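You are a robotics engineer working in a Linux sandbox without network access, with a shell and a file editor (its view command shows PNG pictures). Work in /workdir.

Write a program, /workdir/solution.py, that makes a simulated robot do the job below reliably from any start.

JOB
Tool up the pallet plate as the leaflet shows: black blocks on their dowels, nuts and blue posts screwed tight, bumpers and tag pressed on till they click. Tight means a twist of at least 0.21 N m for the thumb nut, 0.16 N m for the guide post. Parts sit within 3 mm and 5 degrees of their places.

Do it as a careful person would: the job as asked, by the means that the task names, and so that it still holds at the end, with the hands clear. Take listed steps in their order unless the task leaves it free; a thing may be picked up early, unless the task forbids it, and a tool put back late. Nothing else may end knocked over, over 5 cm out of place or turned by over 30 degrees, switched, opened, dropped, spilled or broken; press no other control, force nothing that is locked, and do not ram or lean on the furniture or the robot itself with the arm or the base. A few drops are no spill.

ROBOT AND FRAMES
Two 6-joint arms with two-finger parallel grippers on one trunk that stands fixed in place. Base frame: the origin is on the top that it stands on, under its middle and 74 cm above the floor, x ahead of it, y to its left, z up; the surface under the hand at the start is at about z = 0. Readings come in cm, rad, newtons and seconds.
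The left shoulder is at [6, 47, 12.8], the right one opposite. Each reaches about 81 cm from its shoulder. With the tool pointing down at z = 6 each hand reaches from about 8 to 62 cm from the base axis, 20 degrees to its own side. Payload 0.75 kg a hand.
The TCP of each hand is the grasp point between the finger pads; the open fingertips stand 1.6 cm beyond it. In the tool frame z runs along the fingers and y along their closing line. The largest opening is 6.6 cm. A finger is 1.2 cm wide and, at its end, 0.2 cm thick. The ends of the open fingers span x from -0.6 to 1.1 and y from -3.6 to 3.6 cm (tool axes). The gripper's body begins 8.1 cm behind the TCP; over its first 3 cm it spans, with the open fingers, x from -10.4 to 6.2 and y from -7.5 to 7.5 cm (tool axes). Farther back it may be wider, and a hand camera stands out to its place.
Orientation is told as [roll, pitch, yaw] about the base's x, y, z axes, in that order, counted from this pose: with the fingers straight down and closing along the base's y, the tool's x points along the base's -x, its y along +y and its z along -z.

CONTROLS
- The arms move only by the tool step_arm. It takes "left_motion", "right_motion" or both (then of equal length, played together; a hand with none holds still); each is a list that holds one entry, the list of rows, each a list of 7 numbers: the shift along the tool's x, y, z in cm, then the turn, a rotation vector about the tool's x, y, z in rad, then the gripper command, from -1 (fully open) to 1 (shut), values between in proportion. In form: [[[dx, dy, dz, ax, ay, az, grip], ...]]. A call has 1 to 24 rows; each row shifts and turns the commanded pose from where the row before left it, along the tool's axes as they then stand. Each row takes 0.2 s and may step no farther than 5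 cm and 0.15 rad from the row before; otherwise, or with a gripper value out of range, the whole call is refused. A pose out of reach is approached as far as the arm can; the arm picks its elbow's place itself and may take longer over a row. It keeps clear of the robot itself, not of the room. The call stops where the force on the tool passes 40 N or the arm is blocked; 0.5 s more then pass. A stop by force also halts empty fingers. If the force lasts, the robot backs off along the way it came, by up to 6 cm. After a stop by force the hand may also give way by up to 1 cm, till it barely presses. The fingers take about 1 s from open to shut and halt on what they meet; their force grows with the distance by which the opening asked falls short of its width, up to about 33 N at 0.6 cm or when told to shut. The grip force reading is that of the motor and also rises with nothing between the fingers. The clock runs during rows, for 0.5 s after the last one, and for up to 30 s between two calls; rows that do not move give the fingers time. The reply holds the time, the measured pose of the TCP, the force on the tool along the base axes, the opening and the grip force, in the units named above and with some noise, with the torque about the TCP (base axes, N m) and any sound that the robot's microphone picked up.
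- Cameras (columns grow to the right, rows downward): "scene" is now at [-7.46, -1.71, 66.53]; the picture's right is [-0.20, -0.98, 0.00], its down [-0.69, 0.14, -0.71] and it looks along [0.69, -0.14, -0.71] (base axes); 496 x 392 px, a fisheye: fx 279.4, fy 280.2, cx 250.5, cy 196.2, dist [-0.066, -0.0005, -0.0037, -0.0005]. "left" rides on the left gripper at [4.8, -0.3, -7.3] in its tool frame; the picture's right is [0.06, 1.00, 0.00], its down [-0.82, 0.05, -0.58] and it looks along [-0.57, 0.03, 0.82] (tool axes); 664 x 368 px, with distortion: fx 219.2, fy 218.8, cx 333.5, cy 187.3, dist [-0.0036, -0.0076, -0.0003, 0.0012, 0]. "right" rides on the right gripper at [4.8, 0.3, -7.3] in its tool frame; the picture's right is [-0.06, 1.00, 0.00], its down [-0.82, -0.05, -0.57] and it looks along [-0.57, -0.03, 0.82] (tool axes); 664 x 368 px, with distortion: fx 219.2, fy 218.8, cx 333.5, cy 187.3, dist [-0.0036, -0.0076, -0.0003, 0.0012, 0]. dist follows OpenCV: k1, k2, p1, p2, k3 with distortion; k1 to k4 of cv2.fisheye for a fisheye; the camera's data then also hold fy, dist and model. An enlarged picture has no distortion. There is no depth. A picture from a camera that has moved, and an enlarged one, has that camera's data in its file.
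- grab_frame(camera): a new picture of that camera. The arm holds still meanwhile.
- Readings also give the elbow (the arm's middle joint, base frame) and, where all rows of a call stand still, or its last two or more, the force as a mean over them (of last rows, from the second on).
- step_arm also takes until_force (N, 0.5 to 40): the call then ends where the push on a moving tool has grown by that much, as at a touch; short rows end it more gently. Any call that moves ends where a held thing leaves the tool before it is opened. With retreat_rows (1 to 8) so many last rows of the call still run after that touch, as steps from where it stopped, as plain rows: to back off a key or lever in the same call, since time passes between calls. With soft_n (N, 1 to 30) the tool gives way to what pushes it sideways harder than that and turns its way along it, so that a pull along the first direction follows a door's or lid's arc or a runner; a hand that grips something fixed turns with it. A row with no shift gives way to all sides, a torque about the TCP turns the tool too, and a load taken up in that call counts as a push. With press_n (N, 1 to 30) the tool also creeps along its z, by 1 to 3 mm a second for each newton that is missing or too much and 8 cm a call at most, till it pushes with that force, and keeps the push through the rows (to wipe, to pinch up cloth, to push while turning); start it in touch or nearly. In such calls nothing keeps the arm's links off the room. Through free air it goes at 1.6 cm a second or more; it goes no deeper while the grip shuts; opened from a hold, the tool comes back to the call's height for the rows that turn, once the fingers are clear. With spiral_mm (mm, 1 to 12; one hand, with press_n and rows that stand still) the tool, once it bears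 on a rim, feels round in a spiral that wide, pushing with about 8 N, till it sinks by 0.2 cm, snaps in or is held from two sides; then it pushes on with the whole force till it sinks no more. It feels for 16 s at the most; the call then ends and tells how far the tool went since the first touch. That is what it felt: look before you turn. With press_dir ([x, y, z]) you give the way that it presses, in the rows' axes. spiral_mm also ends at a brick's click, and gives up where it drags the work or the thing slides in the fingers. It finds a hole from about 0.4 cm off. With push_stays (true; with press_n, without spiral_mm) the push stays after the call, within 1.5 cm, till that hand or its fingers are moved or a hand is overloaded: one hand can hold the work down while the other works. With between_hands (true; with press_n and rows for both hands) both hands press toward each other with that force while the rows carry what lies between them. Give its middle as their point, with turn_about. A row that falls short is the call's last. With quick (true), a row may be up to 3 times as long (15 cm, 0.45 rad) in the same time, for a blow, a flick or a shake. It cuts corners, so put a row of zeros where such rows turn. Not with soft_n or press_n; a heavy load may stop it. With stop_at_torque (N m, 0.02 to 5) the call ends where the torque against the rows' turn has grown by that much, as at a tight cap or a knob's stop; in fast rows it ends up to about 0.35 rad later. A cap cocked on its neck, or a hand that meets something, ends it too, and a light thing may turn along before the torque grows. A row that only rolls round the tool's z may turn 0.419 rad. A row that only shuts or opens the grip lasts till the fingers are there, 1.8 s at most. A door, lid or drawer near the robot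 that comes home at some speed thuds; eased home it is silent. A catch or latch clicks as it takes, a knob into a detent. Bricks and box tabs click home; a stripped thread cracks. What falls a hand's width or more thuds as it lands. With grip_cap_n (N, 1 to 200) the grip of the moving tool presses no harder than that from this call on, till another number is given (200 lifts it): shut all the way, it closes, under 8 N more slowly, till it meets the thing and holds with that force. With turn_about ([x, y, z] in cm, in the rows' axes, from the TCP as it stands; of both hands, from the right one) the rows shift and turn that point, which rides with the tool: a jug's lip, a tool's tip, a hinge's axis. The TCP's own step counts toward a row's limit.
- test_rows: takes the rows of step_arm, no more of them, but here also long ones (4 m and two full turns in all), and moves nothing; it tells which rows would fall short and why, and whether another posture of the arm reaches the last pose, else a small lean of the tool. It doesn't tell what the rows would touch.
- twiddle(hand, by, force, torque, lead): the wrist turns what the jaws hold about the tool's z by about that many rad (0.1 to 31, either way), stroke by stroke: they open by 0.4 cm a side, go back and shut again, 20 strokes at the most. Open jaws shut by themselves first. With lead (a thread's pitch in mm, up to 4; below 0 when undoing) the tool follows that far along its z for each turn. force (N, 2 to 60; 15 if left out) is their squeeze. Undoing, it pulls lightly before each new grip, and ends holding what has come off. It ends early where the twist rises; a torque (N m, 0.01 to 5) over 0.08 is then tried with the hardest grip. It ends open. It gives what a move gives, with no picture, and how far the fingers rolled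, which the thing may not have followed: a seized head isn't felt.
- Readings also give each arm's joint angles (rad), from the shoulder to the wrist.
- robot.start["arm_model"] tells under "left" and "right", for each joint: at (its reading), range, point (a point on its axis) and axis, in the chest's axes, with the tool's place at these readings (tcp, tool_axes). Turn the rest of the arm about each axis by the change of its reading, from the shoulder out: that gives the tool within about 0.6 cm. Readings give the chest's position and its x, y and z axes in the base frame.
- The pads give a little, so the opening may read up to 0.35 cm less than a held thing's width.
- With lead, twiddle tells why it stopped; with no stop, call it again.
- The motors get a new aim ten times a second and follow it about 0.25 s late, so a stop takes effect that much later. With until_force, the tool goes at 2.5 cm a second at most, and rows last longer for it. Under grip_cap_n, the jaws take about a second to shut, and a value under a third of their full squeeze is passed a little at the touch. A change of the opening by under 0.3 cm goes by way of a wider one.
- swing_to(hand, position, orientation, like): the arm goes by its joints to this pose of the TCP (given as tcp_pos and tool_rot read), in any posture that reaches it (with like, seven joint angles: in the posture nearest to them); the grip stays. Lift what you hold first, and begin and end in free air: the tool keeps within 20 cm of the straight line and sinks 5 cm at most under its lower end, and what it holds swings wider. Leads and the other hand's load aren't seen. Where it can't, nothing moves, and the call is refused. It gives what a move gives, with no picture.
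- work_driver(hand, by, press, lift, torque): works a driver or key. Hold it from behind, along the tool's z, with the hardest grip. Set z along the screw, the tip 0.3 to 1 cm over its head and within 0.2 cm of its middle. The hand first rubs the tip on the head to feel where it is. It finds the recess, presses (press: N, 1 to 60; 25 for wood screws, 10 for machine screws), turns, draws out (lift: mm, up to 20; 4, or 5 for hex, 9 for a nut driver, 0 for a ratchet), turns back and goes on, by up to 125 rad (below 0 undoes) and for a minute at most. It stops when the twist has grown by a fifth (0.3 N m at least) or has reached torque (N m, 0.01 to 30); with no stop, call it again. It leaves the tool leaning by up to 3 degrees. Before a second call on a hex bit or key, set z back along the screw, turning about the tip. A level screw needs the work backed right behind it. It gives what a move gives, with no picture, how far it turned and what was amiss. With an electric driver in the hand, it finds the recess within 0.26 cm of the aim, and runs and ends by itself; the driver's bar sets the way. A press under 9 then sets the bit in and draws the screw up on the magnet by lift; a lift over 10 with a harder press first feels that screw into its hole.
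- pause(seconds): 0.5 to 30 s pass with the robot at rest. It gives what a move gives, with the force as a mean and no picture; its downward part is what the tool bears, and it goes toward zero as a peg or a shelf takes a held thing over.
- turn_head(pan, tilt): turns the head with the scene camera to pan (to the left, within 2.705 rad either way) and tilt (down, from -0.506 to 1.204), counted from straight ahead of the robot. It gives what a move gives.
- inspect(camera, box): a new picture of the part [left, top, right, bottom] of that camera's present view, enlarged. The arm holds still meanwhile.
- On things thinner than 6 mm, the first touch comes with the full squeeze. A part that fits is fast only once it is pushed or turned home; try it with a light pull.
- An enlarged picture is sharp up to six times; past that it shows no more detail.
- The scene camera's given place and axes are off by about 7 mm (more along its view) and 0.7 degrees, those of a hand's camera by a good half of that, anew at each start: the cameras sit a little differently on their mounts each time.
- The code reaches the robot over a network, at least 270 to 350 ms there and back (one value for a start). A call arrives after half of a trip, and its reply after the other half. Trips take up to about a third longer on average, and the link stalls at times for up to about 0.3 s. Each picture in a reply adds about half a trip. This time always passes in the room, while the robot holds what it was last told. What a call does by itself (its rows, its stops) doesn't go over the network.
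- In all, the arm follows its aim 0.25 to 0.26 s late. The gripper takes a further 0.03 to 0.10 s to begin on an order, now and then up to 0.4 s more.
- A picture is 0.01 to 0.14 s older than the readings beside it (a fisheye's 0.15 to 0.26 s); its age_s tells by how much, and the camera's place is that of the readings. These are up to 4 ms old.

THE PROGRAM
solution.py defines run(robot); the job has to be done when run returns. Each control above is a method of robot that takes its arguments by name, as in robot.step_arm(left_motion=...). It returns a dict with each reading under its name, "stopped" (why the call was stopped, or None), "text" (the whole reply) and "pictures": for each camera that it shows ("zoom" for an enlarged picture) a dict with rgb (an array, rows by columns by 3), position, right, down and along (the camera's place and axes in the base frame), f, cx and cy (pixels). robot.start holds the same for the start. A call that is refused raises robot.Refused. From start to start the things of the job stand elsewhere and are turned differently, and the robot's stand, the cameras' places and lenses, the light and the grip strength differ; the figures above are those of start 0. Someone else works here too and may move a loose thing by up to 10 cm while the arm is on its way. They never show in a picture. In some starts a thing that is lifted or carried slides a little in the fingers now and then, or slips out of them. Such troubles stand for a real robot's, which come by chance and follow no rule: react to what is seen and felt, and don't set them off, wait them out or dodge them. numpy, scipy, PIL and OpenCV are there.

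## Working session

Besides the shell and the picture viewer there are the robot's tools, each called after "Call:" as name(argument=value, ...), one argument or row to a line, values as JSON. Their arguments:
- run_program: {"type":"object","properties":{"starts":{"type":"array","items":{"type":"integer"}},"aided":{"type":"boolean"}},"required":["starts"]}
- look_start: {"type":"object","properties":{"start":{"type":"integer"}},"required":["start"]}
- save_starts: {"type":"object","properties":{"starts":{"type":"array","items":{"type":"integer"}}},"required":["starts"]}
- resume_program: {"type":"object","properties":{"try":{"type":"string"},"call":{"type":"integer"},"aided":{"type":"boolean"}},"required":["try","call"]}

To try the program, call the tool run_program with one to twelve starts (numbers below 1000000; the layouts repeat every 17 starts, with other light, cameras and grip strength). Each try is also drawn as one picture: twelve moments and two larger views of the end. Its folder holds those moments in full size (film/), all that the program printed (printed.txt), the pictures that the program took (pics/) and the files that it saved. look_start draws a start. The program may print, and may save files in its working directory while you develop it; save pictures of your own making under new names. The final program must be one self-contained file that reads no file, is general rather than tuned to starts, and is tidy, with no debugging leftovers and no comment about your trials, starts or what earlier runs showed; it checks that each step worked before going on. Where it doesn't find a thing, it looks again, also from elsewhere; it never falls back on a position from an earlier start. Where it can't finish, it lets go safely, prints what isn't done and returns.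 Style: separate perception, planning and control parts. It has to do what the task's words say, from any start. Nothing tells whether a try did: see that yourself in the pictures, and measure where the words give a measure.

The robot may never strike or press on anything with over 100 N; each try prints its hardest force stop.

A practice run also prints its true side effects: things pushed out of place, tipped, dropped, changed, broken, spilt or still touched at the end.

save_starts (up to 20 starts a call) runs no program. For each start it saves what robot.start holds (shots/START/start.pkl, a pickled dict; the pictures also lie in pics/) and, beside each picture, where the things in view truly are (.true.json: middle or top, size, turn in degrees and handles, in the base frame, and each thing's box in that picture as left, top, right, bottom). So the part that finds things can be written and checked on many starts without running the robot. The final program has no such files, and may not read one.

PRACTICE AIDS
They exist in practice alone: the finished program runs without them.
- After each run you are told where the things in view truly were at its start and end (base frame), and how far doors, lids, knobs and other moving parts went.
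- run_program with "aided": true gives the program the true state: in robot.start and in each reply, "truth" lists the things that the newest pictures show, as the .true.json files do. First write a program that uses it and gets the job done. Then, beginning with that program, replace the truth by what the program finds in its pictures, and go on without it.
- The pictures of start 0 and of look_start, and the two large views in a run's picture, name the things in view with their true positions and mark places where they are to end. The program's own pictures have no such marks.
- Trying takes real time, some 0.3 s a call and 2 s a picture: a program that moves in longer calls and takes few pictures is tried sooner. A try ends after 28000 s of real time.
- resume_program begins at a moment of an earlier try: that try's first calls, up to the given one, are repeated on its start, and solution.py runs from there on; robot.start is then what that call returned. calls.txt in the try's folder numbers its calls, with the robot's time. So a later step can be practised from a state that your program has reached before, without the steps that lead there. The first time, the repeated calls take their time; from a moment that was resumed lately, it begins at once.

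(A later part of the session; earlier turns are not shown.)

```bash
cd /workdir; cat dev/src/00_head.py dev/src/10_geometry.py dev/src/20_shapes.py dev/src/25_world.py
```

```text
"""Tools up the pallet plate as its leaflet shows.

Lengths are in cm and angles in rad; a pose is a 4 x 4 matrix. The file has five parts:
geometry, the shapes of the things, perception, planning and control, and the job on top of them.
"""
import itertools
import re
from dataclasses import dataclass, field
from functools import cache, cached_property, partial

import cv2
import numpy as np
from scipy.optimize import least_squares
from scipy.spatial.transform import Rotation

cv2.setNumThreads(1)


class Setback(Exception):
    """A step did not work out; it may be tried anew."""


# ======================================================================================
# Geometry
# ======================================================================================

TOOL_DOWN = np.diag([-1.0, 1.0, -1.0, 1.0])
COMPASS = np.array([(np.cos(angle), np.sin(angle)) for angle in np.linspace(0, 2 * np.pi, 181) + 0.01])


def pose_of(position=(0, 0, 0), turn=(0, 0, 0)):
    """The pose with this origin and rotation vector."""
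    pose = np.eye(4)
    pose[:3, :3] = cv2.Rodrigues(np.asarray(turn, float))[0]
    pose[:3, 3] = position
    return pose


def upright(x, y, z=0.0, yaw=0.0):
    return pose_of((x, y, z), (0, 0, yaw))


def tool_at(x, y, z, yaw):
    """The pose of a tool that points straight down."""
    return upright(x, y, z, yaw) @ TOOL_DOWN


def inverse(pose):
    out = np.eye(4)
    out[:3, :3] = pose[:3, :3].T
    out[:3, 3] = -pose[:3, :3].T @ pose[:3, 3]
    return out


def apply(pose, points):
    return np.asarray(points, float) @ pose[:3, :3].T + pose[:3, 3]


def twist_of(pose):
    """Origin and rotation vector of a pose, as six numbers."""
    axis = np.array([pose[2, 1] - pose[1, 2], pose[0, 2] - pose[2, 0], pose[1, 0] - pose[0, 1]]) / 2
    sine = np.sqrt(axis @ axis) + 1e-15
    angle = np.arctan2(sine, (np.trace(pose) - 2) / 2)
    turn = axis * angle / sine if angle < 3 else Rotation.from_matrix(pose[:3, :3]).as_rotvec()
    return np.concatenate([pose[:3, 3], turn])


def from_twist(twist):
    return pose_of(twist[:3], twist[3:])


def shifted(pose, shift):
    """The pose moved along the axes of the frame that it is given in."""
    return pose_of(shift) @ pose


def raised(pose, height):
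    return shifted(pose, (0, 0, height))


def yaw_of(pose):
    return np.arctan2(pose[1, 0], pose[0, 0])


def tilt_of(pose):
    return np.arccos(np.clip(pose[2, 2], -1, 1))


def wrap(angle, period=2 * np.pi):
    return (angle + period / 2) % period - period / 2


def cross(first, second):
    return first[..., [1, 2, 0]] * second[..., [2, 0, 1]] - first[..., [2, 0, 1]] * second[..., [1, 2, 0]]


def unit(vectors):
    return vectors / np.maximum(np.linalg.norm(vectors, axis=-1, keepdims=True), 1e-9)


def ranked(options):
    """Pairs of worth and choice, the best first."""
    return sorted(options, key=lambda option: -option[0])


def best_of(options):
    return max(options, key=lambda option: option[0], default=None)


class Solid:
    """A convex body: a rectangle (half sides `core`) widened by the radius that `profile` gives
    for each height. With no core it is a body of revolution. Its contour always shows as an edge;
    `creases` numbers the profile's points whose rings show inside the contour too."""

    def __init__(self, profile, core=(0.0, 0.0), at=(0.0, 0.0), creases=()):
        self.profile = np.array(profile, float)
        self.core = np.array(core, float)
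        self.at = np.array(at, float)
        self.creases = creases
        radius, height = self.profile.T
        slopes = unit(np.c_[np.diff(height), -np.diff(radius)])
        self.faces = np.vstack([[0, -1], slopes, [0, 1]])
        self.middle = np.r_[self.at, (height[0] + height[-1]) / 2]
        self.reach = np.hypot(np.hypot(*self.core) + radius.max(), (height[-1] - height[0]) / 2)
        angles = np.arange(16) * np.pi / 8
        ways = np.c_[np.cos(angles), np.sin(angles)]
        planes = [[0, 0, -1, -height[0]], [0, 0, 1, height[-1]]]
        for (r, z), (out, up) in zip(self.profile, slopes):
            offset = out * (np.abs(ways) @ self.core + ways @ self.at + r) + up * z
            planes += np.c_[out * ways, np.full(16, up), offset].tolist()
        self.planes = np.array(planes)

    def ring(self, radius, spacing):
        """Points around the body at one radius, with their outward directions."""
        count = int(np.clip(np.pi * radius / 2 / spacing, 2, 12))
        points, ways = [], []
        for quarter in range(4):
            angles = (quarter + (np.arange(count) + 0.5) / count) * np.pi / 2
            way = np.c_[np.cos(angles), np.sin(angles)]
            points.append(np.sign(way) * self.core + radius * way)
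            ways.append(way)
            out = np.round([np.cos(quarter * np.pi / 2), np.sin(quarter * np.pi / 2)])
            side = np.array([-out[1], out[0]])
            half = np.abs(side) @ self.core
            steps = min(int(2 * half / spacing), 40)
            along = ((np.arange(steps) + 0.5) / max(steps, 1) * 2 - 1) * half
            points.append(out * (self.core + radius) + along[:, None] * side)
            ways.append(np.tile(out, (steps, 1)))
        return np.vstack(points) + self.at, np.vstack(ways)

    @cache
    def rings(self, spacing):
        """The points of all rings, their directions, the normals below and above them, and which are creases."""
        columns = []
        for index, (radius, height) in enumerate(self.profile):
            flat, ways = self.ring(radius, spacing)
            ones = np.ones(len(flat))
            normals = [np.c_[out * ways, up * ones] for out, up in self.faces[index:index + 2]]
            columns.append((np.c_[flat, height * ones], np.c_[-ways[:, 1], ways[:, 0], 0 * ones],
                            *normals, ones * (index in self.creases) > 0))
        return [np.concatenate(column) for column in zip(*columns)]

    def outline(self, eye, spacing):
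        """Points on the edges that an eye sees, with the edges' directions."""
        spacing = 1.15 ** round(np.log(spacing) / np.log(1.15))
        ring, tangent, below, above, crease = self.rings(spacing)
        below, above = (np.sum((eye - ring) * normal, axis=1) > 0 for normal in (below, above))
        seen = np.where(crease, below | above, below ^ above)
        points, tangents = [ring[seen]], [tangent[seen]]
        corners = np.sign(COMPASS) * self.core + self.at
        for low, high, (out, up) in zip(self.profile, self.profile[1:], self.faces[1:]):
            if steps := min(int(np.hypot(*(high - low)) / spacing), 30):
                facing = out * (np.sum((eye[:2] - corners) * COMPASS, axis=1) - low[0]) + up * (eye[2] - low[1])
                for k in np.flatnonzero(facing[1:] * facing[:-1] < 0):
                    start, end = (np.append(corners[k] + r * COMPASS[k], z) for r, z in (low, high))
                    points.append(start + ((np.arange(steps) + 0.5) / steps)[:, None] * (end - start))
                    tangents.append(np.tile(unit(end - start), (steps, 1)))
        return np.concatenate(points), np.concatenate(tangents)

    def hides(self, eye, points, margin):
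        """Which points lie behind the body, grown by the margin."""
        hidden = np.zeros(len(points), bool)
        rays = points - eye
        share = np.clip(rays @ (self.middle - eye) / np.sum(rays * rays, axis=1), 0, 1)
        near = np.linalg.norm(eye + share[:, None] * rays - self.middle, axis=1) < self.reach + margin + 0.1
        if near.any():
            room = self.planes[:, 3] + margin - self.planes[:, :3] @ eye
            rate = rays[near] @ self.planes[:, :3].T
            limit = room / np.where(np.abs(rate) < 1e-9, 1e-9, rate)
            enter = np.where(rate < 0, limit, 0).max(axis=1)
            leave = np.where(rate >= 0, limit, 1).min(axis=1)
            hidden[near] = enter < np.minimum(leave, 1)
        return hidden

    def distance(self, points):
        """About how far points lie outside the body."""
        flat = np.maximum(np.abs(points[:, :2] - self.at) - self.core, 0)
        side = np.linalg.norm(flat, axis=1) - self.profile[:, 0].max()
        end = np.abs(points[:, 2] - self.middle[2]) - (self.profile[-1, 1] - self.middle[2])
        return np.hypot(np.maximum(side, 0), np.maximum(end, 0)) + np.minimum(np.maximum(side, end), 0)

    def corners(self):
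        rings = [np.c_[flat, np.full(len(flat), z)]
                 for r, z in self.profile for flat in [self.ring(r, max(r / 3, self.core.max() / 2))[0]]]
        return np.vstack(rings)


class Shape:
    """Convex solids, and flat marks on top of them such as the rims of holes."""

    def __init__(self, solids, marks=()):
        self.solids = list(solids)
        self.marks = list(marks)
        self.hull = np.vstack([solid.corners() for solid in self.solids or self.marks])
        self.height = self.hull[:, 2].max()
        self.radius = np.linalg.norm(self.hull[:, :2], axis=1).max()
        self.middle = (self.hull.min(axis=0) + self.hull.max(axis=0)) / 2

    @cached_property
    def cloud(self):
        """Points all over the surface; of those close together, the highest."""
        spacing = max(0.7, self.radius / 10, self.height / 14)
        axes = [np.linspace(low, high, int((high - low) / spacing) + 2)
                for low, high in zip(self.hull.min(axis=0), self.hull.max(axis=0))]
        grid = np.stack(np.meshgrid(*axes), axis=-1).reshape(-1, 3)
        depth = self.distance(grid)
        points = np.vstack([self.hull[np.argsort(-self.hull[:, 2])], grid[(depth < 0.05) & (depth > -spacing / 2)]])
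        return points[np.unique(np.round(points / spacing / 0.7), axis=0, return_index=True)[1]]

    def outline(self, eye, focal, pixels):
        """Visible edge points about so many pixels apart, their directions, and their owners."""
        points, tangents, owners = [], [], []
        for index, piece in enumerate(self.solids + self.marks):
            spacing = pixels * np.linalg.norm(eye - piece.middle) / focal
            if index >= len(self.solids) and eye[2] < piece.middle[2]:
                continue
            piece_points, piece_tangents = piece.outline(eye, spacing)
            points.append(piece_points)
            tangents.append(piece_tangents)
            owners.append(np.full(len(piece_points), index))
        points, tangents, owners = np.vstack(points), np.vstack(tangents), np.concatenate(owners)
        seen = np.ones(len(points), bool)
        for index, solid in enumerate(self.solids):
            seen[owners != index] &= ~solid.hides(eye, points[owners != index], -0.02)
        return points[seen], tangents[seen], owners[seen]

    def hides(self, eye, points, margin):
        return np.any([solid.hides(eye, points, margin) for solid in self.solids], axis=0)

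    def distance(self, points):
        return np.min([solid.distance(points) for solid in self.solids], axis=0)


class Group:
    """Shapes that stand fixed to one another, each with its pose."""

    def __init__(self, members):
        self.members = members

    def outline(self, eye, focal, pixels):
        points, tangents, owners = [], [], []
        for index, (shape, pose) in enumerate(self.members):
            own_points, own_tangents, _ = shape.outline(apply(inverse(pose), eye), focal, pixels)
            own_points = apply(pose, own_points)
            seen = ~hidden(eye, own_points, self.members[:index] + self.members[index + 1:])
            points.append(own_points[seen])
            tangents.append(own_tangents[seen] @ pose[:3, :3].T)
            owners.append(np.full(seen.sum(), index))
        return np.vstack(points), np.vstack(tangents), np.concatenate(owners)


def hidden(eye, points, shapes, margin=0.03):
    """Which points lie behind any of these shapes, each given with its pose."""
    covered = np.zeros(len(points), bool)
    for shape, pose in shapes:
        back = inverse(pose)
        covered |= shape.hides(apply(back, eye), apply(back, points), margin)
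    return covered


def mark(x, y, z, radius, core=(0, 0)):
    """A flat outline on a top face."""
    return Solid([(radius, z - 1e-3), (radius, z)], core, (x, y))


# ======================================================================================
# The things of the job. A part's origin is the middle of its foot; the plate's is the middle of
# its top face, with its label toward -x.
# ======================================================================================

def box(length, width, height, rounding, **more):
    return Solid([(rounding, 0), (rounding, height)], (length / 2 - rounding, width / 2 - rounding), **more)


def capped(radius, height, bevel_width, bevel_height):
    profile = [(radius, 0), (radius, height - bevel_height), (radius - bevel_width, height)]
    return Shape([Solid(profile, creases=[1, 2])])


def peg(x, y, radius, height, tip, taper):
    return Solid([(radius, 0), (radius, height - taper), (tip, height)], at=(x, y))


def stud(x, y, height):
    return Solid([(0.4, 0), (0.4, height - 0.08), (0.32, height)], at=(x, y), creases=[2])


def nest_bar(length, dowel_hole, pin_hole):
    holes = [mark(0, 0, 2.2, 0.46), mark(dowel_hole, 0, 2.2, 0.33), mark(-pin_hole, 0, 2.2, 0.43)]
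    return Shape([box(length, 4.4, 2.2, 0.5, creases=[1])], holes)


PLATE_TOP, HOLDER_TOP = 1.2, 0.8
CORNERS = [(x, y) for y in (17.51, -17.51) for x in (8.45, -8.45)]
TAG_PEG = (-7.945, 0.26)
LONG_STUD, SHORT_STUD = (0, 12.27), (0, 4.8)
POST_STUDS = [(3.32, -3.56), (-3.32, -3.56)]
LOW_BLOCKS = [(7.636, -10.595), (-7.636, -10.595)]
TALL_BLOCK = (0, -12.6)

PLATE = Shape(
    [peg(x, y, 0.4, 1.18, 0.28, 0.34) for x, y in CORNERS]
    + [peg(*TAG_PEG, 0.4, 0.69, 0.28, 0.29), stud(*LONG_STUD, 3.46), stud(*SHORT_STUD, 3.46)]
    + [peg(5.05, 12.27, 0.305, 1.39, 0.2, 0.25), peg(-4.02, 4.8, 0.305, 1.39, 0.2, 0.25)]
    + [stud(x, y, 1.35) for x, y in POST_STUDS]
    + [peg(x, y + side * 1.305, 0.305, 1.02, 0.2, 0.24) for x, y in LOW_BLOCKS for side in (1, -1)]
    + [peg(side * 1.91, TALL_BLOCK[1], 0.305, 1.02, 0.2, 0.24) for side in (1, -1)],
    [mark(0, 17.35, 0.05, 0.51), mark(0, -17.35, 0.05, 0.51), mark(-8.965, 10.035, 0.01, 0.02, (0.695, 3.515))])

# The leaflet's sheet in the frame of its stand, and the frames that are printed on it.
SHEET = pose_of((0, 0, 0.7), (0, -np.pi / 3, 0)) @ pose_of((14.85, 0, 0))
LEAFLET_PANELS = [(-1.25, 0, (4.3, 20.1)), (3.1, 0, (8.65, 10.05)), (-10.3, -9.9, (3.4, 6.4))]

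SHAPES = {
    "tag": capped(1.5, 1.2, 0.15, 0.15),
    "bumper": capped(1.0, 2.0, 0.3, 0.38),
    "long bar": nest_bar(14.8, 5.05, 5.55),
    "short bar": nest_bar(11.6, 4.02, 4.4),
    "nut": Shape([Solid([(1.38, 0.55), (1.38, 1.34), (1.26, 1.5)], creases=[2])], [mark(0, 0, 1.5, 0.49)]),
    "pin": Shape([Solid([(0.28, 0), (0.4, 0.13), (0.4, 1.57)]),
                  Solid([(0.75, 1.57), (0.75, 2.56), (0.67, 2.64)], creases=[2]),
                  Solid([(0.4, 2.64), (0.4, 3.88), (0.18, 4.4)], creases=[2])]),
    "low block": Shape([box(4.8, 2.4, 3.6, 0.3)], [mark(side * 1.31, 0, 3.6, 0.33) for side in (1, -1)]),
    "tall block": Shape([Solid([(0.4, 0), (0.4, 8.68), (0.2, 9.35), (-0.2, 9.6)], (3.2, 1.4))],
                        [mark(side * 1.91, 0, 9.6, 0.66) for side in (1, -1)]),
    "post": capped(1.5, 13.7, 0.2, 0.2),
    "post holder": Shape([box(4.4, 12, HOLDER_TOP, 0.2)]),
    "pin holder": Shape([box(3.6, 9, 2.4, 0.2)]),
    "plate": Shape([box(20, 38, PLATE_TOP, 0.3)] + [
        Solid(piece.profile + (0, PLATE_TOP), at=piece.at) for piece in PLATE.solids]),
    "leaflet": Shape([Solid([(0.05, -0.3), (0.05, 0)], (14.8, 20.95))],
                     [mark(x, y, 0, 0.02, core) for x, y, core in LEAFLET_PANELS]),
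    "leaflet stand": Shape([box(19.6, 42, 0.7, 0.1, at=(9.6, 0))]),
    "snag": capped(1.5, 2.0, 0.1, 0.1),
    "stock": Shape([box(9, 13.5, 12, 0.2)]),
    "back wall": Shape([box(2, 60, 50, 0.1, at=(0, y)) for y in (-30, 30)]),
    "fence": Shape([box(90, 2, 50, 0.1)]),
    "arm foot": Shape([Solid([(10.6, 0), (10.6, 0.8)]), Solid([(7.3, 0), (7.3, 8)]), Solid([(5.5, 0), (5.5, 17)]),
                       box(12, 10, 8, 1, at=(-12, 0))]),
    "trunk": Shape([Solid([(5.4, 0), (5.4, 5)]), box(7.8, 7.8, 12, 1)]
                   + [Solid([(3.3, z), (3.3, z + 8)], at=(3 - 0.36 * z, 0)) for z in (12, 20, 28, 36)]),
}

# The bench's corners, and what is fixed on and around it, counted from the bolted plate.
BENCH = np.array([(-36, -60), (44, 60)])
FURNITURE = {"plate": (0, 0), "post holder": (7.95, -29), "pin holder": (9.45, 31), "stock": (36.4, 47.6),
             "back wall": (44, 0), "fence": (0, 67)}


OPEN = 6.6


class Fingers:
    """The two fingers at an opening, in the tool's frame."""

    FRONT, REAR, BACK = (0.87, 0.02, 1.6), (-0.12, 0.02, 1.6), (0.87, 0.2, 1.6)
    BACK_UP, REAR_UP = (1.415, 1.25, -1.0), (-0.825, 0.15, -1.0)
    WEDGE = [FRONT, REAR, BACK, (-0.13, 0.19, 1.6), (2.1, 2.4, -3.5), (-2.4, 0.4, -5.8), (-2.4, 2.6, -5.8),
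             (2.0, 0.3, -5.8), (2.1, 2.6, -5.8)]
    KNUCKLE = [(x, y, z) for x, z in ((2.1, -3.6), (2.85, -4.6), (2.6, -5.8), (2.2, -7.1), (-2.2, -6.0))
               for y in (0.5, 2.7)]

    def __init__(self, opening):
        self.opening = opening

    def sides(self, points):
        return [(np.array(points) + (0, self.opening / 2, 0)) * (1, side, 1) for side in (1, -1)]

    def outline(self, eye, focal, pixels):
        """The edges of the tips that stand out against the background for the hand's camera."""
        points, tangents = [], []
        for line in ((self.FRONT, self.REAR), (self.BACK, self.BACK_UP), (self.REAR, self.REAR_UP)):
            for start, end in self.sides(line):
                points.append(start + np.linspace(0.08, 0.92, 25)[:, None] * (end - start))
                tangents.append(np.tile(unit(end - start), (25, 1)))
        return np.vstack(points), np.vstack(tangents), np.zeros(150, int)

    def pieces(self):
        return self.sides(self.WEDGE) + self.sides(self.KNUCKLE)


@dataclass(frozen=True)
class Handling:
    """How a kind of part is held and fastened."""
    holds: tuple            # heights of the TCP above the part's foot, the best first
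    aside: float            # of the part's axis along the tool's x, where the pads have their middle
    period: float           # the turn after which the part fits again; 0 if it is round
    entry: float            # height above its seat at which it meets its peg or hole
    rest: float = 0.0       # height above its seat down to which it slides freely
    fastening: str = "set"  # or "click" or "screw"
    tight: float = 0.0      # the twist that the job asks for, in N m


HANDLING = {
    "tag": Handling((1.87,), 0.3, 0, 0.69, 0.25, "click"),
    "bumper": Handling((2.05,), 0.3, 0, 1.18, 0.55, "click"),
    "long bar": Handling((2.1,), 0.2, 2 * np.pi, 3.46),
    "short bar": Handling((2.1,), 0.2, 2 * np.pi, 3.46),
    "nut": Handling((1.95,), 0.05, 0, 1.26, 0.75, "screw", 0.21),
    "pin": Handling((3.3,), 0.3, 0, 1.57),
    "low block": Handling((3.0,), 0.2, np.pi, 1.02),
    "tall block": Handling((8.6,), 0.0, np.pi, 1.02),
    "post": Handling((8.6, 12.0), 0.05, 0, 1.35, 0.55, "screw", 0.16),
}

STEEL, BLOCKS = ("nut", "pin"), ("low block", "tall block")
SLABS, WALLS = ("plate", "post holder"), ("trunk", "fence", "back wall")

# The leaflet's steps in their order: each part's seat in the plate's frame.
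STEPS = (
    [("tag", upright(*TAG_PEG))]
    + [("bumper", upright(*corner)) for corner in CORNERS]
    + [("long bar", upright(*LONG_STUD)), ("short bar", upright(*SHORT_STUD, yaw=np.pi))]
    + [("nut", upright(*LONG_STUD, 2.2)), ("nut", upright(*SHORT_STUD, 2.2))]
    + [("pin", upright(-5.55, LONG_STUD[1], 0.63)), ("pin", upright(4.4, SHORT_STUD[1], 0.63))]
    + [("low block", upright(*place, yaw=np.pi / 2)) for place in LOW_BLOCKS]
    + [("tall block", upright(*TALL_BLOCK))]
    + [("post", upright(*place)) for place in POST_STUDS])


@dataclass(eq=False)
class Thing:
    kind: str
    pose: np.ndarray
    mounted: bool = False
    failed_grips: list = field(default_factory=list)
    barred_grips: list = field(default_factory=list)

    @property
    def shape(self):
        return SHAPES[self.kind]

    @property
    def handling(self):
        return HANDLING[self.kind]

    @property
    def place(self):
        return self.pose[:3, 3]

    def apart(self, other):
        return np.linalg.norm(self.place[:2] - other.place[:2])


def placed(things):
    return [(thing.shape, thing.pose) for thing in things]


class World:
    """What is known of the bench: the plate's pose, the parts, and the things to stay clear of."""

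    def __init__(self):
        self.plate = None
        self.parts = []
        self.fixtures = []
        self.lost = []

    def furnish(self, plate, shoulders):
        self.plate = plate
        self.fixtures = [Thing(kind, plate @ upright(*place, -PLATE_TOP)) for kind, place in FURNITURE.items()]
        self.fixtures += [Thing("arm foot", upright(*shoulder[:2])) for shoulder in shoulders]
        self.fixtures.append(Thing("trunk", np.eye(4)))

    def fixture(self, kind):
        return next(thing for thing in self.fixtures if thing.kind == kind)

    def on_bench(self, points):
        local = apply(inverse(self.plate), points)[..., :2]
        return np.all((local > BENCH[0] + 1.5) & (local < BENCH[1] - 1.5), axis=-1)

    def level(self, place):
        """The height of what a part would stand on there."""
        for thing in map(self.fixture, SLABS):
            slab = thing.shape.solids[0]
            if slab.distance(apply(inverse(thing.pose), [(*place[:2], 0.4)]))[0] < 0:
                return slab.profile[-1, 1]
        return 0.0

    def loose(self, kind):
        return [part for part in self.parts if part.kind == kind and not part.mounted]

    def shortfall(self, kind):
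        return sum(wanted == kind for wanted, _ in STEPS) - sum(part.kind == kind for part in self.parts)

    def next_seat(self, kind):
        done = sum(part.kind == kind and part.mounted for part in self.parts)
        return [self.plate @ place for wanted, place in STEPS if wanted == kind][done]

    def missing(self):
        return [kind for kind in HANDLING if self.shortfall(kind) > 0]

    def note(self, found):
        """Takes in the parts found in one picture. A part that is new though none of its kind is
        missing has been moved there from nearby."""
        found, unmatched = list(found), [part for part in self.parts if not part.mounted]
        pairs = [(new, old) for new in found for old in unmatched if new.kind == old.kind]
        for new, old in sorted(pairs, key=lambda pair: pair[0].apart(pair[1])):
            if new in found and old in unmatched and new.apart(old) < (2.5 if self.shortfall(new.kind) > 0 else 12):
                old.pose = new.pose
                found.remove(new)
                unmatched.remove(old)
        self.parts += found

    def lose(self, part):
        """Strikes a part off, and keeps in mind where it was last."""
        self.parts.remove(part)
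        self.lost.append(part)

    def others(self, part=None, within=25):
        """Shapes and poses of the parts that may hide some of this one."""
        return placed(other for other in self.parts if other is not part and (part is None or other.apart(part) < within))

    def assembly(self):
        """The plate with all that is mounted on it, in the plate's frame."""
        return Group([(PLATE, np.eye(4))]
                     + [(part.shape, inverse(self.plate) @ part.pose) for part in self.parts if part.mounted])

    def targets(self, shape, seat):
        """The pegs, or else the holes, that a part meets at its seat: as one shape, and its pose."""
        def met(pieces, pose):
            tops = [(*piece.at, piece.profile[-1, 1]) for piece in pieces]
            spots = apply(inverse(seat) @ pose, tops)
            return [piece for piece, spot in zip(pieces, spots)
                    if spot[2] > 0.3 and shape.distance(np.array([[*spot[:2], 0.7]]))[0] < 0]

        for part in self.parts:
            if part.mounted and part.shape.marks and not met(PLATE.solids, self.plate):
                if holes := met(part.shape.marks, part.pose):
                    return Shape([], holes), part.pose
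        return Shape(met(PLATE.solids, self.plate)), self.plate

    def spots(self, step, near):
        """A grid of places on the bench in front of the robot, those near a place first."""
        grid = np.moveaxis(np.mgrid[step // 2:64:step, -64:65:step, 0:1], 0, -1).reshape(-1, 3).astype(float)
        grid = grid[self.on_bench(grid)]
        return grid[np.argsort(np.linalg.norm(grid[:, :2] - near[:2], axis=1))]


def cloud_of(things):
    return np.vstack([apply(thing.pose, thing.shape.cloud) for thing in things])
```

```bash
cd /workdir; cat dev/src/30_edges.py dev/src/40_find.py dev/src/42_survey.py
```

```text
# ======================================================================================
# Perception: pictures, and shapes fitted to their edges
# ======================================================================================

class View:
    """An undistorted picture. `read` is its camera's pose as told, `pose` as believed."""

    def __init__(self, picture):
        self.rgb = picture["rgb"]
        self.focal = picture["f"]
        self.centre = np.array([picture["cx"], picture["cy"]], float)
        self.read = np.eye(4)
        axes = np.c_[picture["right"], picture["down"], picture["along"]]
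        self.read[:3, :3] = Rotation.from_matrix(axes).as_matrix()
        self.read[:3, 3] = picture["position"]
        self.pose = self.read.copy()
        self.size = np.array(self.rgb.shape[1::-1])
        self.blind = np.zeros(self.rgb.shape[:2], np.uint8)
        self._slopes = self._streaks = None

    @property
    def eye(self):
        return self.pose[:3, 3]

    @property
    def slopes(self):
        """The colours' slopes along columns and rows, with the dark tones stretched."""
        if self._slopes is None:
            image = cv2.GaussianBlur(np.sqrt(self.rgb.astype(np.float32) + 12) * 22, (0, 0), 0.6)
            self._slopes = [cv2.Scharr(image, -1, *order, scale=1 / 32) for order in ((1, 0), (0, 1))]
        return self._slopes

    @property
    def streaks(self):
        """For eight directions of its normal, how clearly an edge passes near each pixel."""
        if self._streaks is None:
            by_column, by_row = self.slopes
            xx, xy, yy = (np.mean(a * b, axis=2) for a, b in
                          ((by_column, by_column), (by_column, by_row), (by_row, by_row)))
            across = [np.sqrt(np.maximum(c * c * xx + 2 * c * s * xy + s * s * yy, 0))
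                      for c, s in ((np.cos(a), np.sin(a)) for a in np.arange(8, dtype=np.float32) * np.pi / 8)]
            self._streaks = np.empty((8, *xx.shape), np.float32)
            for k in range(8):
                clean = np.maximum(across[k] - 1.2 * across[(k + 4) % 8], 0) ** 2
                self._streaks[k] = cv2.GaussianBlur(clean / (clean + 3.5 ** 2), (0, 0), 0.8)
            self._streaks -= 0.7 * cv2.blur(self._streaks.mean(axis=0), (15, 15))
            self._streaks[:, self.blind > 0] = 0
        return self._streaks

    def project(self, points):
        local = apply(inverse(self.pose), points)
        return self.focal * local[..., :2] / np.maximum(local[..., 2:], 0.1) + self.centre

    def rays(self, pixels):
        flat = (np.asarray(pixels, float) - self.centre) / self.focal
        return np.concatenate([flat, np.ones_like(flat[..., :1])], axis=-1) @ self.pose[:3, :3].T

    def on_level(self, pixels, height):
        rays = self.rays(pixels)
        return self.eye + rays * (height - self.eye[2]) / np.minimum(rays[..., 2:], -1e-3)

    def sees(self, pixels, border=3):
        inside = np.all((pixels >= border) & (pixels < self.size - 1 - border), axis=-1)
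        column, row = np.moveaxis(np.clip(np.round(pixels), 0, self.size - 1).astype(int), -1, 0)
        return inside & (self.blind[row, column] == 0)


def sample(image, pixels):
    """The image's values at a two-dimensional array of places."""
    return cv2.remap(image, pixels.astype(np.float32), None, cv2.INTER_LINEAR, borderMode=cv2.BORDER_REPLICATE)


class Edges:
    """A shape's visible outline in a view, with the picture's edges that lie near each point of it."""

    SPACING = 2.5
    FAINT = 2.5

    def __init__(self, view, shape, pose, others, reach):
        self.view = view
        points, tangents, owners = shape.outline(apply(inverse(pose), view.eye), view.focal, self.SPACING)
        world = apply(pose, points)
        pixels = view.project(world)
        seen = view.sees(pixels)
        seen[seen] = ~hidden(view.eye, world[seen], others)
        self.points, self.owners, self.pixels = points[seen], owners[seen], pixels[seen]
        along = unit(view.project(apply(pose, self.points + 0.01 * tangents[seen])) - self.pixels)
        self.normals = np.c_[-along[:, 1], along[:, 0]]
        steps = np.arange(-reach - 1, reach + 2.0)
        self.offsets = np.zeros((len(self.points), len(steps) - 2))
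        self.strengths = np.zeros_like(self.offsets)
        if len(self.points):
            self._search(steps, along)

    def _search(self, steps, along):
        places = self.pixels[:, None] + steps[:, None] * self.normals[:, None]
        by_column, by_row = (sample(slope, places) for slope in self.view.slopes)
        across, aside = (np.linalg.norm(by_column * way[:, None, :1] + by_row * way[:, None, 1:], axis=2) / 3 ** 0.5
                         for way in (self.normals, along))
        before, here, after = across[:, :-2], across[:, 1:-1], across[:, 2:]
        peak = (here > before) & (here >= after) & self.view.sees(places[:, 1:-1], 0)
        self.offsets = steps[1:-1] + 0.5 * (before - after) / np.minimum(before - 2 * here + after, -1e-6)
        clean = np.maximum(here - 1.2 * aside[:, 1:-1], 0)
        self.strengths = peak * clean ** 2 / (clean ** 2 + self.FAINT ** 2)

    def match(self, pose, blur):
        """For each point, with the shape at this pose: how far the edge lies off it, and how surely."""
        moved = np.sum((self.view.project(apply(pose, self.points)) - self.pixels) * self.normals, axis=1)
        gaps = np.clip(self.offsets - moved[:, None], -99, 99)
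        weights = self.strengths * np.exp(-0.5 * (gaps / blur) ** 2)
        total = weights.sum(axis=1)
        return np.sum(weights * gaps, axis=1) / np.maximum(total, 1e-9), total / (total + 0.3), weights.max(axis=1)

    def rates(self, pose, pivot):
        """How the points move along their normals with a twist of the shape about the pivot."""
        world = apply(pose, self.points)
        local = apply(inverse(self.view.pose), world)
        depth = np.maximum(local[:, 2:], 0.1)
        push = np.hstack([self.normals, -np.sum(self.normals * local[:, :2] / depth, axis=1, keepdims=True)])
        push = push * self.view.focal / depth @ self.view.pose[:3, :3].T @ pivot[:3, :3]
        return np.hstack([push, cross(apply(inverse(pivot), world), push)])


@dataclass
class Fit:
    pose: np.ndarray
    score: float
    count: int
    information: np.ndarray
    edges: list = field(repr=False)


def fit_shape(views, shape, pose, spread, pivot=None, others=(), reach=6):
    """Moves a shape from `pose` onto the edges of the views. `spread` tells how far it is expected
    to move along and about the pivot's axes, `reach` how many pixels off it may be."""
    pivot = pose if pivot is None else pivot
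    local = inverse(pivot) @ pose
    prior = np.diag(1 / np.square(spread))
    twist = np.zeros(6)
    information = np.zeros((6, 6))
    while True:
        edges = [Edges(view, shape, pose, others, int(reach) + 1) for view in views]
        all_rates = [edge.rates(pose, pivot @ from_twist(twist)) for edge in edges]
        for blur in np.geomspace(max(reach / 2, 0.9), max(reach / 5, 0.7), 6):
            information, pull = np.zeros((6, 6)), np.zeros(6)
            for edge, rates in zip(edges, all_rates):
                gaps, sureness, _ = edge.match(pose, blur)
                weighted = rates.T * sureness / (2 * blur) ** 2
                information += weighted @ rates
                pull += weighted @ gaps
            step = np.linalg.solve(information + prior, pull - prior @ twist)
            twist = twist_of(from_twist(twist) @ from_twist(step))
            pose = pivot @ from_twist(twist) @ local
        if reach <= 2:
            break
        reach = max(reach / 2, 2)
    agreement = np.concatenate([edge.match(pose, 0.8)[2] for edge in edges])
    return Fit(pose, agreement.mean() if len(agreement) else 0.0, len(agreement), information, edges)


def slide(view, pixels, normals, reach):
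    """How well an outline lies on the view's edges for each shift of up to `reach` pixels."""
    total = np.zeros((2 * reach + 1, 2 * reach + 1), np.float32)
    directions = np.round(np.arctan2(normals[:, 1], normals[:, 0]) * 8 / np.pi).astype(int) % 8
    width, height = view.size.tolist()
    streaks, span = view.streaks, len(total)
    for (column, row), direction in zip((np.round(pixels).astype(int) - reach).tolist(), directions.tolist()):
        left, top = max(column, 0), max(row, 0)
        right, bottom = min(column + span, width), min(row + span, height)
        if left < right and top < bottom:
            total[top - row:bottom - row, left - column:right - column] += streaks[direction, top:bottom, left:right]
    return total / max(len(pixels), 1)


def summits(scores, count, apart=7):
    """The highest local maxima of a map made by `slide`: their shifts and scores."""
    rows, columns = np.nonzero(scores == cv2.dilate(scores, np.ones((apart, apart))))
    best = np.argsort(-scores[rows, columns])[:count]
    return np.c_[columns, rows][best] - len(scores) // 2, scores[rows, columns][best]


def trace(view, shape, pose):
    """A shape's outline in a view, inside the picture or not: pixels, normals and owners."""
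    points, tangents, owners = shape.outline(apply(inverse(pose), view.eye), view.focal, 3)
    pixels = view.project(apply(pose, points))
    along = unit(view.project(apply(pose, points + 0.01 * tangents)) - pixels)
    return pixels, np.c_[-along[:, 1], along[:, 0]], owners


def match_pattern(view, shape, pose, spread, pivot, reach):
    """Poses, best first, at which a shape's many small pieces all lie on something like them."""
    pixels, normals, owners = trace(view, shape, pose)
    pieces = shape.solids + shape.marks
    middles, maps = [], []
    for index in np.unique(owners):
        middle = apply(pose, pieces[index].middle)
        place = view.project(middle)
        if pieces[index].reach < 3 and np.all(np.abs(place - view.size / 2) < view.size / 2 + reach / 2):
            middles.append(middle)
            maps.append(slide(view, pixels[owners == index], normals[owners == index], reach))
    if len(maps) < 3:
        return []
    middles = np.array(middles)
    places = view.project(middles)

    def moved(twist):
        return view.project(apply(pivot @ from_twist(twist) @ inverse(pivot), middles)) - places

    def rates_at(twist):
        return np.stack([(moved(twist + step) - moved(twist)) / 1e-3 for step in 1e-3 * np.eye(6)], axis=2) * spread

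    rates = rates_at(np.zeros(6))
    peaks = [summits(scores, 5) for scores in maps]
    owner = np.concatenate([np.full(len(shifts), k) for k, (shifts, _) in enumerate(peaks)])
    shifts, heights = (np.concatenate(column) for column in zip(*peaks))
    first, second = np.nonzero(owner[:, None] < owner)
    design = np.concatenate([rates[owner[first]], rates[owner[second]]], axis=1)
    gram = design @ design.transpose(0, 2, 1) + 4 * np.eye(4)
    guesses = (design.transpose(0, 2, 1) @ np.linalg.solve(gram, np.c_[shifts[first], shifts[second]][..., None]))[..., 0]
    misses = np.linalg.norm(np.einsum("pak,gk->gpa", rates[owner], guesses) - shifts, axis=2)
    votes = np.sum(heights * np.exp(-0.5 * (misses / 4) ** 2), axis=1) - 0.02 * np.sum(guesses ** 2, axis=1)
    results = []
    for guess in guesses[np.argsort(-votes)[:25]]:
        for blur in (6, 4, 3, 2):
            gaps = shifts - moved(guess * spread)[owner]
            weights = np.maximum(heights, 0) * np.exp(-0.5 * np.sum(gaps ** 2, axis=1) / blur ** 2)
            design = rates_at(guess * spread)[owner]
            normal = np.einsum("p,pak,pal->kl", weights, design, design) + np.eye(6)
            guess = guess + np.linalg.solve(normal, np.einsum("p,pak,pa->k", weights, design, gaps) - guess)
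        if all(np.abs(moved(guess * spread) - moved(other * spread)).max() > 4 for _, other in results):
            results.append((weights.sum() - 0.02 * guess @ guess, guess))
    results.sort(key=lambda result: -result[0])
    return [pivot @ from_twist(guess * spread) @ inverse(pivot) @ pose for _, guess in results[:3]]


# ======================================================================================
# Perception: the plate, the fingers and the parts
# ======================================================================================

def merit(fit):
    return fit.score * fit.count ** 0.25


def find_plate(view, pose, spread, pivot, reach):
    fits = [fit_shape([view], PLATE, guess, spread, pivot, reach=4)
            for guess in match_pattern(view, PLATE, pose, spread, pivot, reach)]
    return max(fits, key=merit, default=None)


def find_fingers(view, opening):
    """Where the hand's camera truly sits in the tool's frame, by the fingertips that it sees."""
    fingers = Fingers(opening)
    pixels, normals, _ = trace(view, fingers, np.eye(4))
    shifts, _ = summits(slide(view, pixels, normals, int(view.focal * 0.13)), 6, apart=11)
    guesses = [pose_of(view.pose[:3, :3] @ np.r_[shift * 10 / view.focal, depth])
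               for shift in shifts for depth in (-0.4, 0.4)]
    spread = np.r_[[0.5] * 3, [1e-3] * 3]
    fit = max((fit_shape([view], fingers, guess, spread, reach=view.focal / 40) for guess in guesses),
              key=lambda fit: fit.score)
    return view.eye - fit.pose[:3, 3], fit.score


def candidates(view, shape, poses, reach, count):
    """The poses, slid level by up to `reach` cm from the given ones, that lie best on the edges,
    each with its score."""
    found = []
    for pose in poses:
        middle = apply(pose, (0, 0, 0.7 * shape.height))
        pixels, normals, _ = trace(view, shape, pose)
        scores = slide(view, pixels, normals, int(reach * view.focal / np.linalg.norm(middle - view.eye)) + 1)
        for shift, score in zip(*summits(scores, 2)):
            found.append((score, shifted(pose, view.on_level(view.project(middle) + shift, middle[2]) - middle)))
    return ranked(found)[:count]


def fit_standing(view, kind, pose, others, reach):
    spread = np.r_[0.5, 0.5, 0.15, 0.004, 0.004, 0.08 if HANDLING[kind].period else 1e-4]
    return fit_shape([view], SHAPES[kind], pose, spread, others=others, reach=reach)


def find_standing(view, part, others, radius):
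    """A part that stands upright within `radius` cm of where it is believed to be."""
    period = part.handling.period
    steps = np.arange(-(radius // 1.5), radius // 1.5 + 1) * 1.5
    poses = [shifted(part.pose, (x, y, 0)) @ upright(0, 0, 0, turn) for x in steps for y in steps
             for turn in ([-0.08, 0, 0.08] if period else [0])]
    fits = [fit_standing(view, part.kind, pose, others, view.focal / 60)
            for _, pose in candidates(view, part.shape, poses, 1.0, 4)]
    for fit in fits:
        if any(shape.distance(apply(inverse(pose) @ fit.pose, [part.shape.middle]))[0] < 0 for shape, pose in others):
            fit.score = 0.0
    best = max(fits, key=lambda fit: merit(fit) * (1 - 0.05 * np.linalg.norm(fit.pose[:3, 3] - part.place)))
    if period > np.pi:
        both_ways = (fit_standing(view, part.kind, best.pose @ upright(0, 0, 0, turn), others, 3) for turn in (0, np.pi))
        best = max(both_ways, key=lambda fit: fit.score)
    return best


def find_held(view, shape, pose, tool):
    """A part between the fingers: it may have slid along the pads, or turned about their closing line."""
    pivot = tool @ pose_of((0.3, 0, 0.8))
    spread = np.r_[0.3, 0.04, 0.3, 0.008, 0.06, 0.008]
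    best = fit_shape([view], shape, pose, spread, pivot, reach=view.focal / 50)
    if best.score < 0.45:
        slips = [pose_of((x, 0, z), (0, turn, 0)) for x, z, turn in
                 itertools.product((-0.3, 0.3), (-0.3, 0.3, 0.8), (-0.3, -0.1, 0.1, 0.3))]
        rival = max((fit_shape([view], shape, pivot @ slip @ inverse(pivot) @ pose, spread, pivot, reach=view.focal / 50)
                     for slip in slips), key=merit)
        if merit(rival) > 1.15 * merit(best):
            return rival
    return best


def find_seat(wide, close, world, seat, targets, pose, held):
    """A seat as the hand's camera sees it: by the plate with all that is on it, and then by the
    seat's own pegs or holes, which are one shape with its pose."""
    guesses = [pose] + [guess for _, guess in candidates(close, targets, [pose], 0.6, 2)]
    fit = max((fit_shape([wide, close], world.assembly(), guess @ inverse(pose) @ world.plate,
                         np.r_[0.2, 0.2, 0.12, [0.005] * 3], pose_of(seat[:3, 3]), [held], wide.focal / 50)
               for guess in guesses), key=merit)
    show('plate', wide, fit, world.assembly(), world.plate, seat, [held])  # dbg
    screens = [held] + [(shape, place) for shape, place in world.others() if place is not pose]
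    seat, pose = (fit.pose @ inverse(world.plate) @ it for it in (seat, pose))
    fit = fit_shape([close], targets, pose, np.r_[0.15, 0.15, 0.02, 1e-4, 1e-4, 0.003], seat, screens, close.focal / 70)
    show('target', close, fit, targets, pose, seat, screens)  # dbg
    if fit.score > 0.4:
        seat = fit.pose @ inverse(pose) @ seat
    return upright(*seat[:3, 3], yaw_of(seat))


def find_leaflet(view, plate):
    """The pose of the leaflet's sheet, which leans on its stand behind the plate."""
    shape = SHAPES["leaflet"]
    poses = [plate @ upright(x, y, -PLATE_TOP, yaw) @ SHEET
             for x, y, yaw in itertools.product((14, 20), (-9, -3, 3, 9), np.linspace(-0.2, 0.2, 9))]
    fits = [fit_shape([view], shape, pose, np.r_[2, 2, 1, 0.02, 0.02, 0.05], pose_of(pose[:3, 3]), reach=8)
            for _, pose in candidates(view, shape, poses, 5, 4)]
    return max(fits, key=merit)


def tints(view, bench):
    """The kinds of parts that share a colour, each with a picture that is 1 where a pixel has that
    colour, -1 where it has not, and 0 where it cannot be told. Colours count against the grey of
    the bench's pixels. Black may gleam, and steel mirrors anything pale."""
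    image = cv2.GaussianBlur(view.rgb.astype(np.float32), (0, 0), 0.8)
    greys = image[bench[:, 1], bench[:, 0]]
    light = greys.mean(axis=1)
    image /= np.median(greys[light > 0.6 * np.percentile(light, 75)], axis=0) + 1
    red, green, blue = cv2.split(image)
    brightest = np.maximum(np.maximum(red, green), blue)
    warmth, yellowish = (red - blue) / (brightest + 0.1), green - blue > 0.6 * (red - blue)
    pale, glare = np.abs(warmth) < 0.42, (brightest > 1.6) | (view.rgb[..., 0] > 250)
    ground = cv2.medianBlur(np.uint8(np.minimum(100 * brightest, 255)), 61) / 100
    slope = np.sqrt(sum(np.mean(slope ** 2, axis=2) for slope in view.slopes))
    odd = cv2.morphologyEx(np.uint8((slope > 3) | (np.abs(brightest - ground) > 0.15)), cv2.MORPH_CLOSE, np.ones((5, 5)))
    masks = [(("post",), warmth < -0.45, False), (("bumper",), (warmth > 0.42) & ~yellowish, False),
             (("tag", "long bar", "short bar"), (warmth > 0.25) & yellowish, glare),
             (BLOCKS, pale & (brightest < 0.45), False), (BLOCKS, pale & (brightest < 0.72), False),
             (STEEL, pale & (brightest > 0.25) & (odd > 0), pale & (brightest > 0.25))]
    return [(kinds, np.float32(np.where(mask, 1, unsure - 1.0) * (view.blind == 0))) for kinds, mask, unsure in masks]


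def overlay(view, evidence, shape, pose, pixel):
    """Slides a shape's silhouette over a pixel to where it is best filled and framed by the
    evidence. Returns how well, 2 at best, and the shape's pose."""
    corners = view.project(apply(pose, shape.hull))
    span = np.ptp(corners, axis=0)
    zoom, rim = min(1.0, 40 / span.max()), 3
    origin = zoom * corners.min(axis=0) - rim
    inside = np.zeros((zoom * span[::-1] + 2 * rim + 2).astype(int), np.uint8)
    cv2.fillConvexPoly(inside, cv2.convexHull(np.round(zoom * corners - origin).astype(np.int32)), 1)
    frame = cv2.dilate(inside, np.ones((2 * rim + 1,) * 2)) - inside
    pattern = np.float32(inside / inside.sum() - frame / frame.sum())
    last = np.array(inside.shape[::-1]) - 1
    around = cv2.warpAffine(evidence, np.c_[zoom * np.eye(2), last - zoom * pixel], (2 * last + 1).tolist())
    _, score, _, corner = cv2.minMaxLoc(cv2.matchTemplate(around, pattern, cv2.TM_CCORR) - 4.0 * (inside[::-1, ::-1] == 0))
    middle = apply(pose, shape.middle)
    shift = pixel + (corner - last - origin) / zoom
    return score, shifted(pose, view.on_level(view.project(middle) + shift, middle[2]) - middle)


def overlay_standing(view, world, evidence, kind, pixel):
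    """How well a standing part of this kind matches the evidence at a pixel, and its pose."""
    shape = SHAPES[kind]

    def standing(pixel):
        level = world.level(view.on_level(pixel, shape.middle[2] + 1))
        return upright(*view.on_level(pixel, shape.middle[2] + level)[:2], level)

    pose = standing(pixel)
    if kind in STEEL:
        score, pose = candidates(view, shape, [pose], 1.8, 1)[0]
        inside = view.project(apply(pose, 0.7 * shape.hull + 0.3 * shape.middle))
        return 2.0 * (score > 0.26 and np.mean(sample(evidence, inside[None]) < -0.5) < 0.12), pose
    for turns in (np.arange(10) * np.pi / 10, (-0.16, -0.08, 0, 0.08, 0.16)) if HANDLING[kind].period else [[0]]:
        cover, pose = best_of(overlay(view, evidence, shape, pose @ upright(0, 0, 0, turn), pixel) for turn in turns)
        pose = standing(view.project(apply(pose, shape.middle))) @ upright(0, 0, 0, yaw_of(pose))
        if cover < 0.6:
            break
    return cover, pose


def identify(view, world, kinds, evidence, pixel, found):
    """The part of one of these kinds that shows at a pixel, or None."""
    fits = []
    for kind in kinds:
        cover, pose = overlay_standing(view, world, evidence, kind, pixel)
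        middle = apply(pose, SHAPES[kind].middle)
        behind = view.on_level(view.project(middle), 0.3)
        if cover > 0.9 and not hidden(view.eye, behind[None], placed(found))[0]:
            fit = fit_standing(view, kind, pose, placed(found), 0.4 * view.focal / np.linalg.norm(middle - view.eye) + 2)
            print('      ?', kind, pixel, round(cover, 2), round(fit.score, 2), fit.count, fit.pose[:2, 3].round(1))  # dbg
            if fit.score > (0.45 if kinds == STEEL else 0.9 - 0.28 * cover) and fit.count > 15:
                fits.append((merit(fit) * cover, Thing(kind, upright(*fit.pose[:2, 3], pose[2, 3], yaw_of(fit.pose)))))
    return best_of(fits)[1] if fits else None


def shows_whole(view, part):
    return view.sees(view.project(apply(part.pose, part.shape.hull * (1.15, 1.15, 1))), 1).mean() > 0.95


def find_parts(view, world):
    """The loose parts that a picture shows on the bench."""
    pixels = np.moveaxis(np.mgrid[3:view.size[0] - 3:3, 3:view.size[1] - 3:3], 0, -1).reshape(-1, 2)
    points = view.on_level(pixels, 0.9)
    scale = np.linalg.norm(points - view.eye, axis=1) / view.focal
    on_bench = view.sees(pixels) & world.on_bench(points) & (scale < 0.17)
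    pixels, points, scale = pixels[on_bench], points[on_bench], scale[on_bench]
    mounted, found = [part for part in world.parts if part.mounted], []
    for kinds, evidence in tints(view, pixels) if len(pixels) > 200 else ():
        depths = cv2.distanceTransform(np.uint8(evidence > 0), cv2.DIST_L2, 3)[pixels[:, 1], pixels[:, 0]] * scale
        seeds = np.flatnonzero(depths > 0.4)
        seeds = seeds[np.argsort(-depths[seeds])]
        known = [thing for thing in world.fixtures if thing.kind not in SLABS or kinds == STEEL]
        seeds = seeds[~hidden(view.eye, points[seeds], placed(known + mounted + found), 0.6)]
        for _ in range(20 if kinds == STEEL else 8):
            if not len(seeds):
                break
            spent = np.linalg.norm(points[seeds] - points[seeds[0]], axis=1) < 2 + depths[seeds[0]]
            if part := identify(view, world, kinds, evidence, pixels[seeds[0]], mounted + found):
                found.append(part)
                spent |= hidden(view.eye, points[seeds], placed([part]), 0.6)
            seeds = seeds[~spent]
    return [part for part in found if shows_whole(view, part) and world.on_bench(part.place)]


def refresh(view, world):
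    """Brings the world up to date with a picture from close by."""
    amiss = bool(world.missing())
    for part in world.parts:
        middle, others = apply(part.pose, part.shape.middle), world.others(part)
        if (not part.mounted and np.linalg.norm(middle - view.eye) < 0.12 * view.focal and shows_whole(view, part)
                and not hidden(view.eye, middle[None], others)[0]):
            fit = find_standing(view, part, others, 1.5)
            print('     track', part.kind, round(fit.score, 2), (fit.pose - part.pose)[:2, 3].round(1))  # dbg
            if fit.score > 0.4:
                part.pose = upright(*fit.pose[:2, 3], part.pose[2, 3], yaw_of(fit.pose))
            amiss |= fit.score <= 0.4
    if amiss:
        world.note(find_parts(view, world))
```

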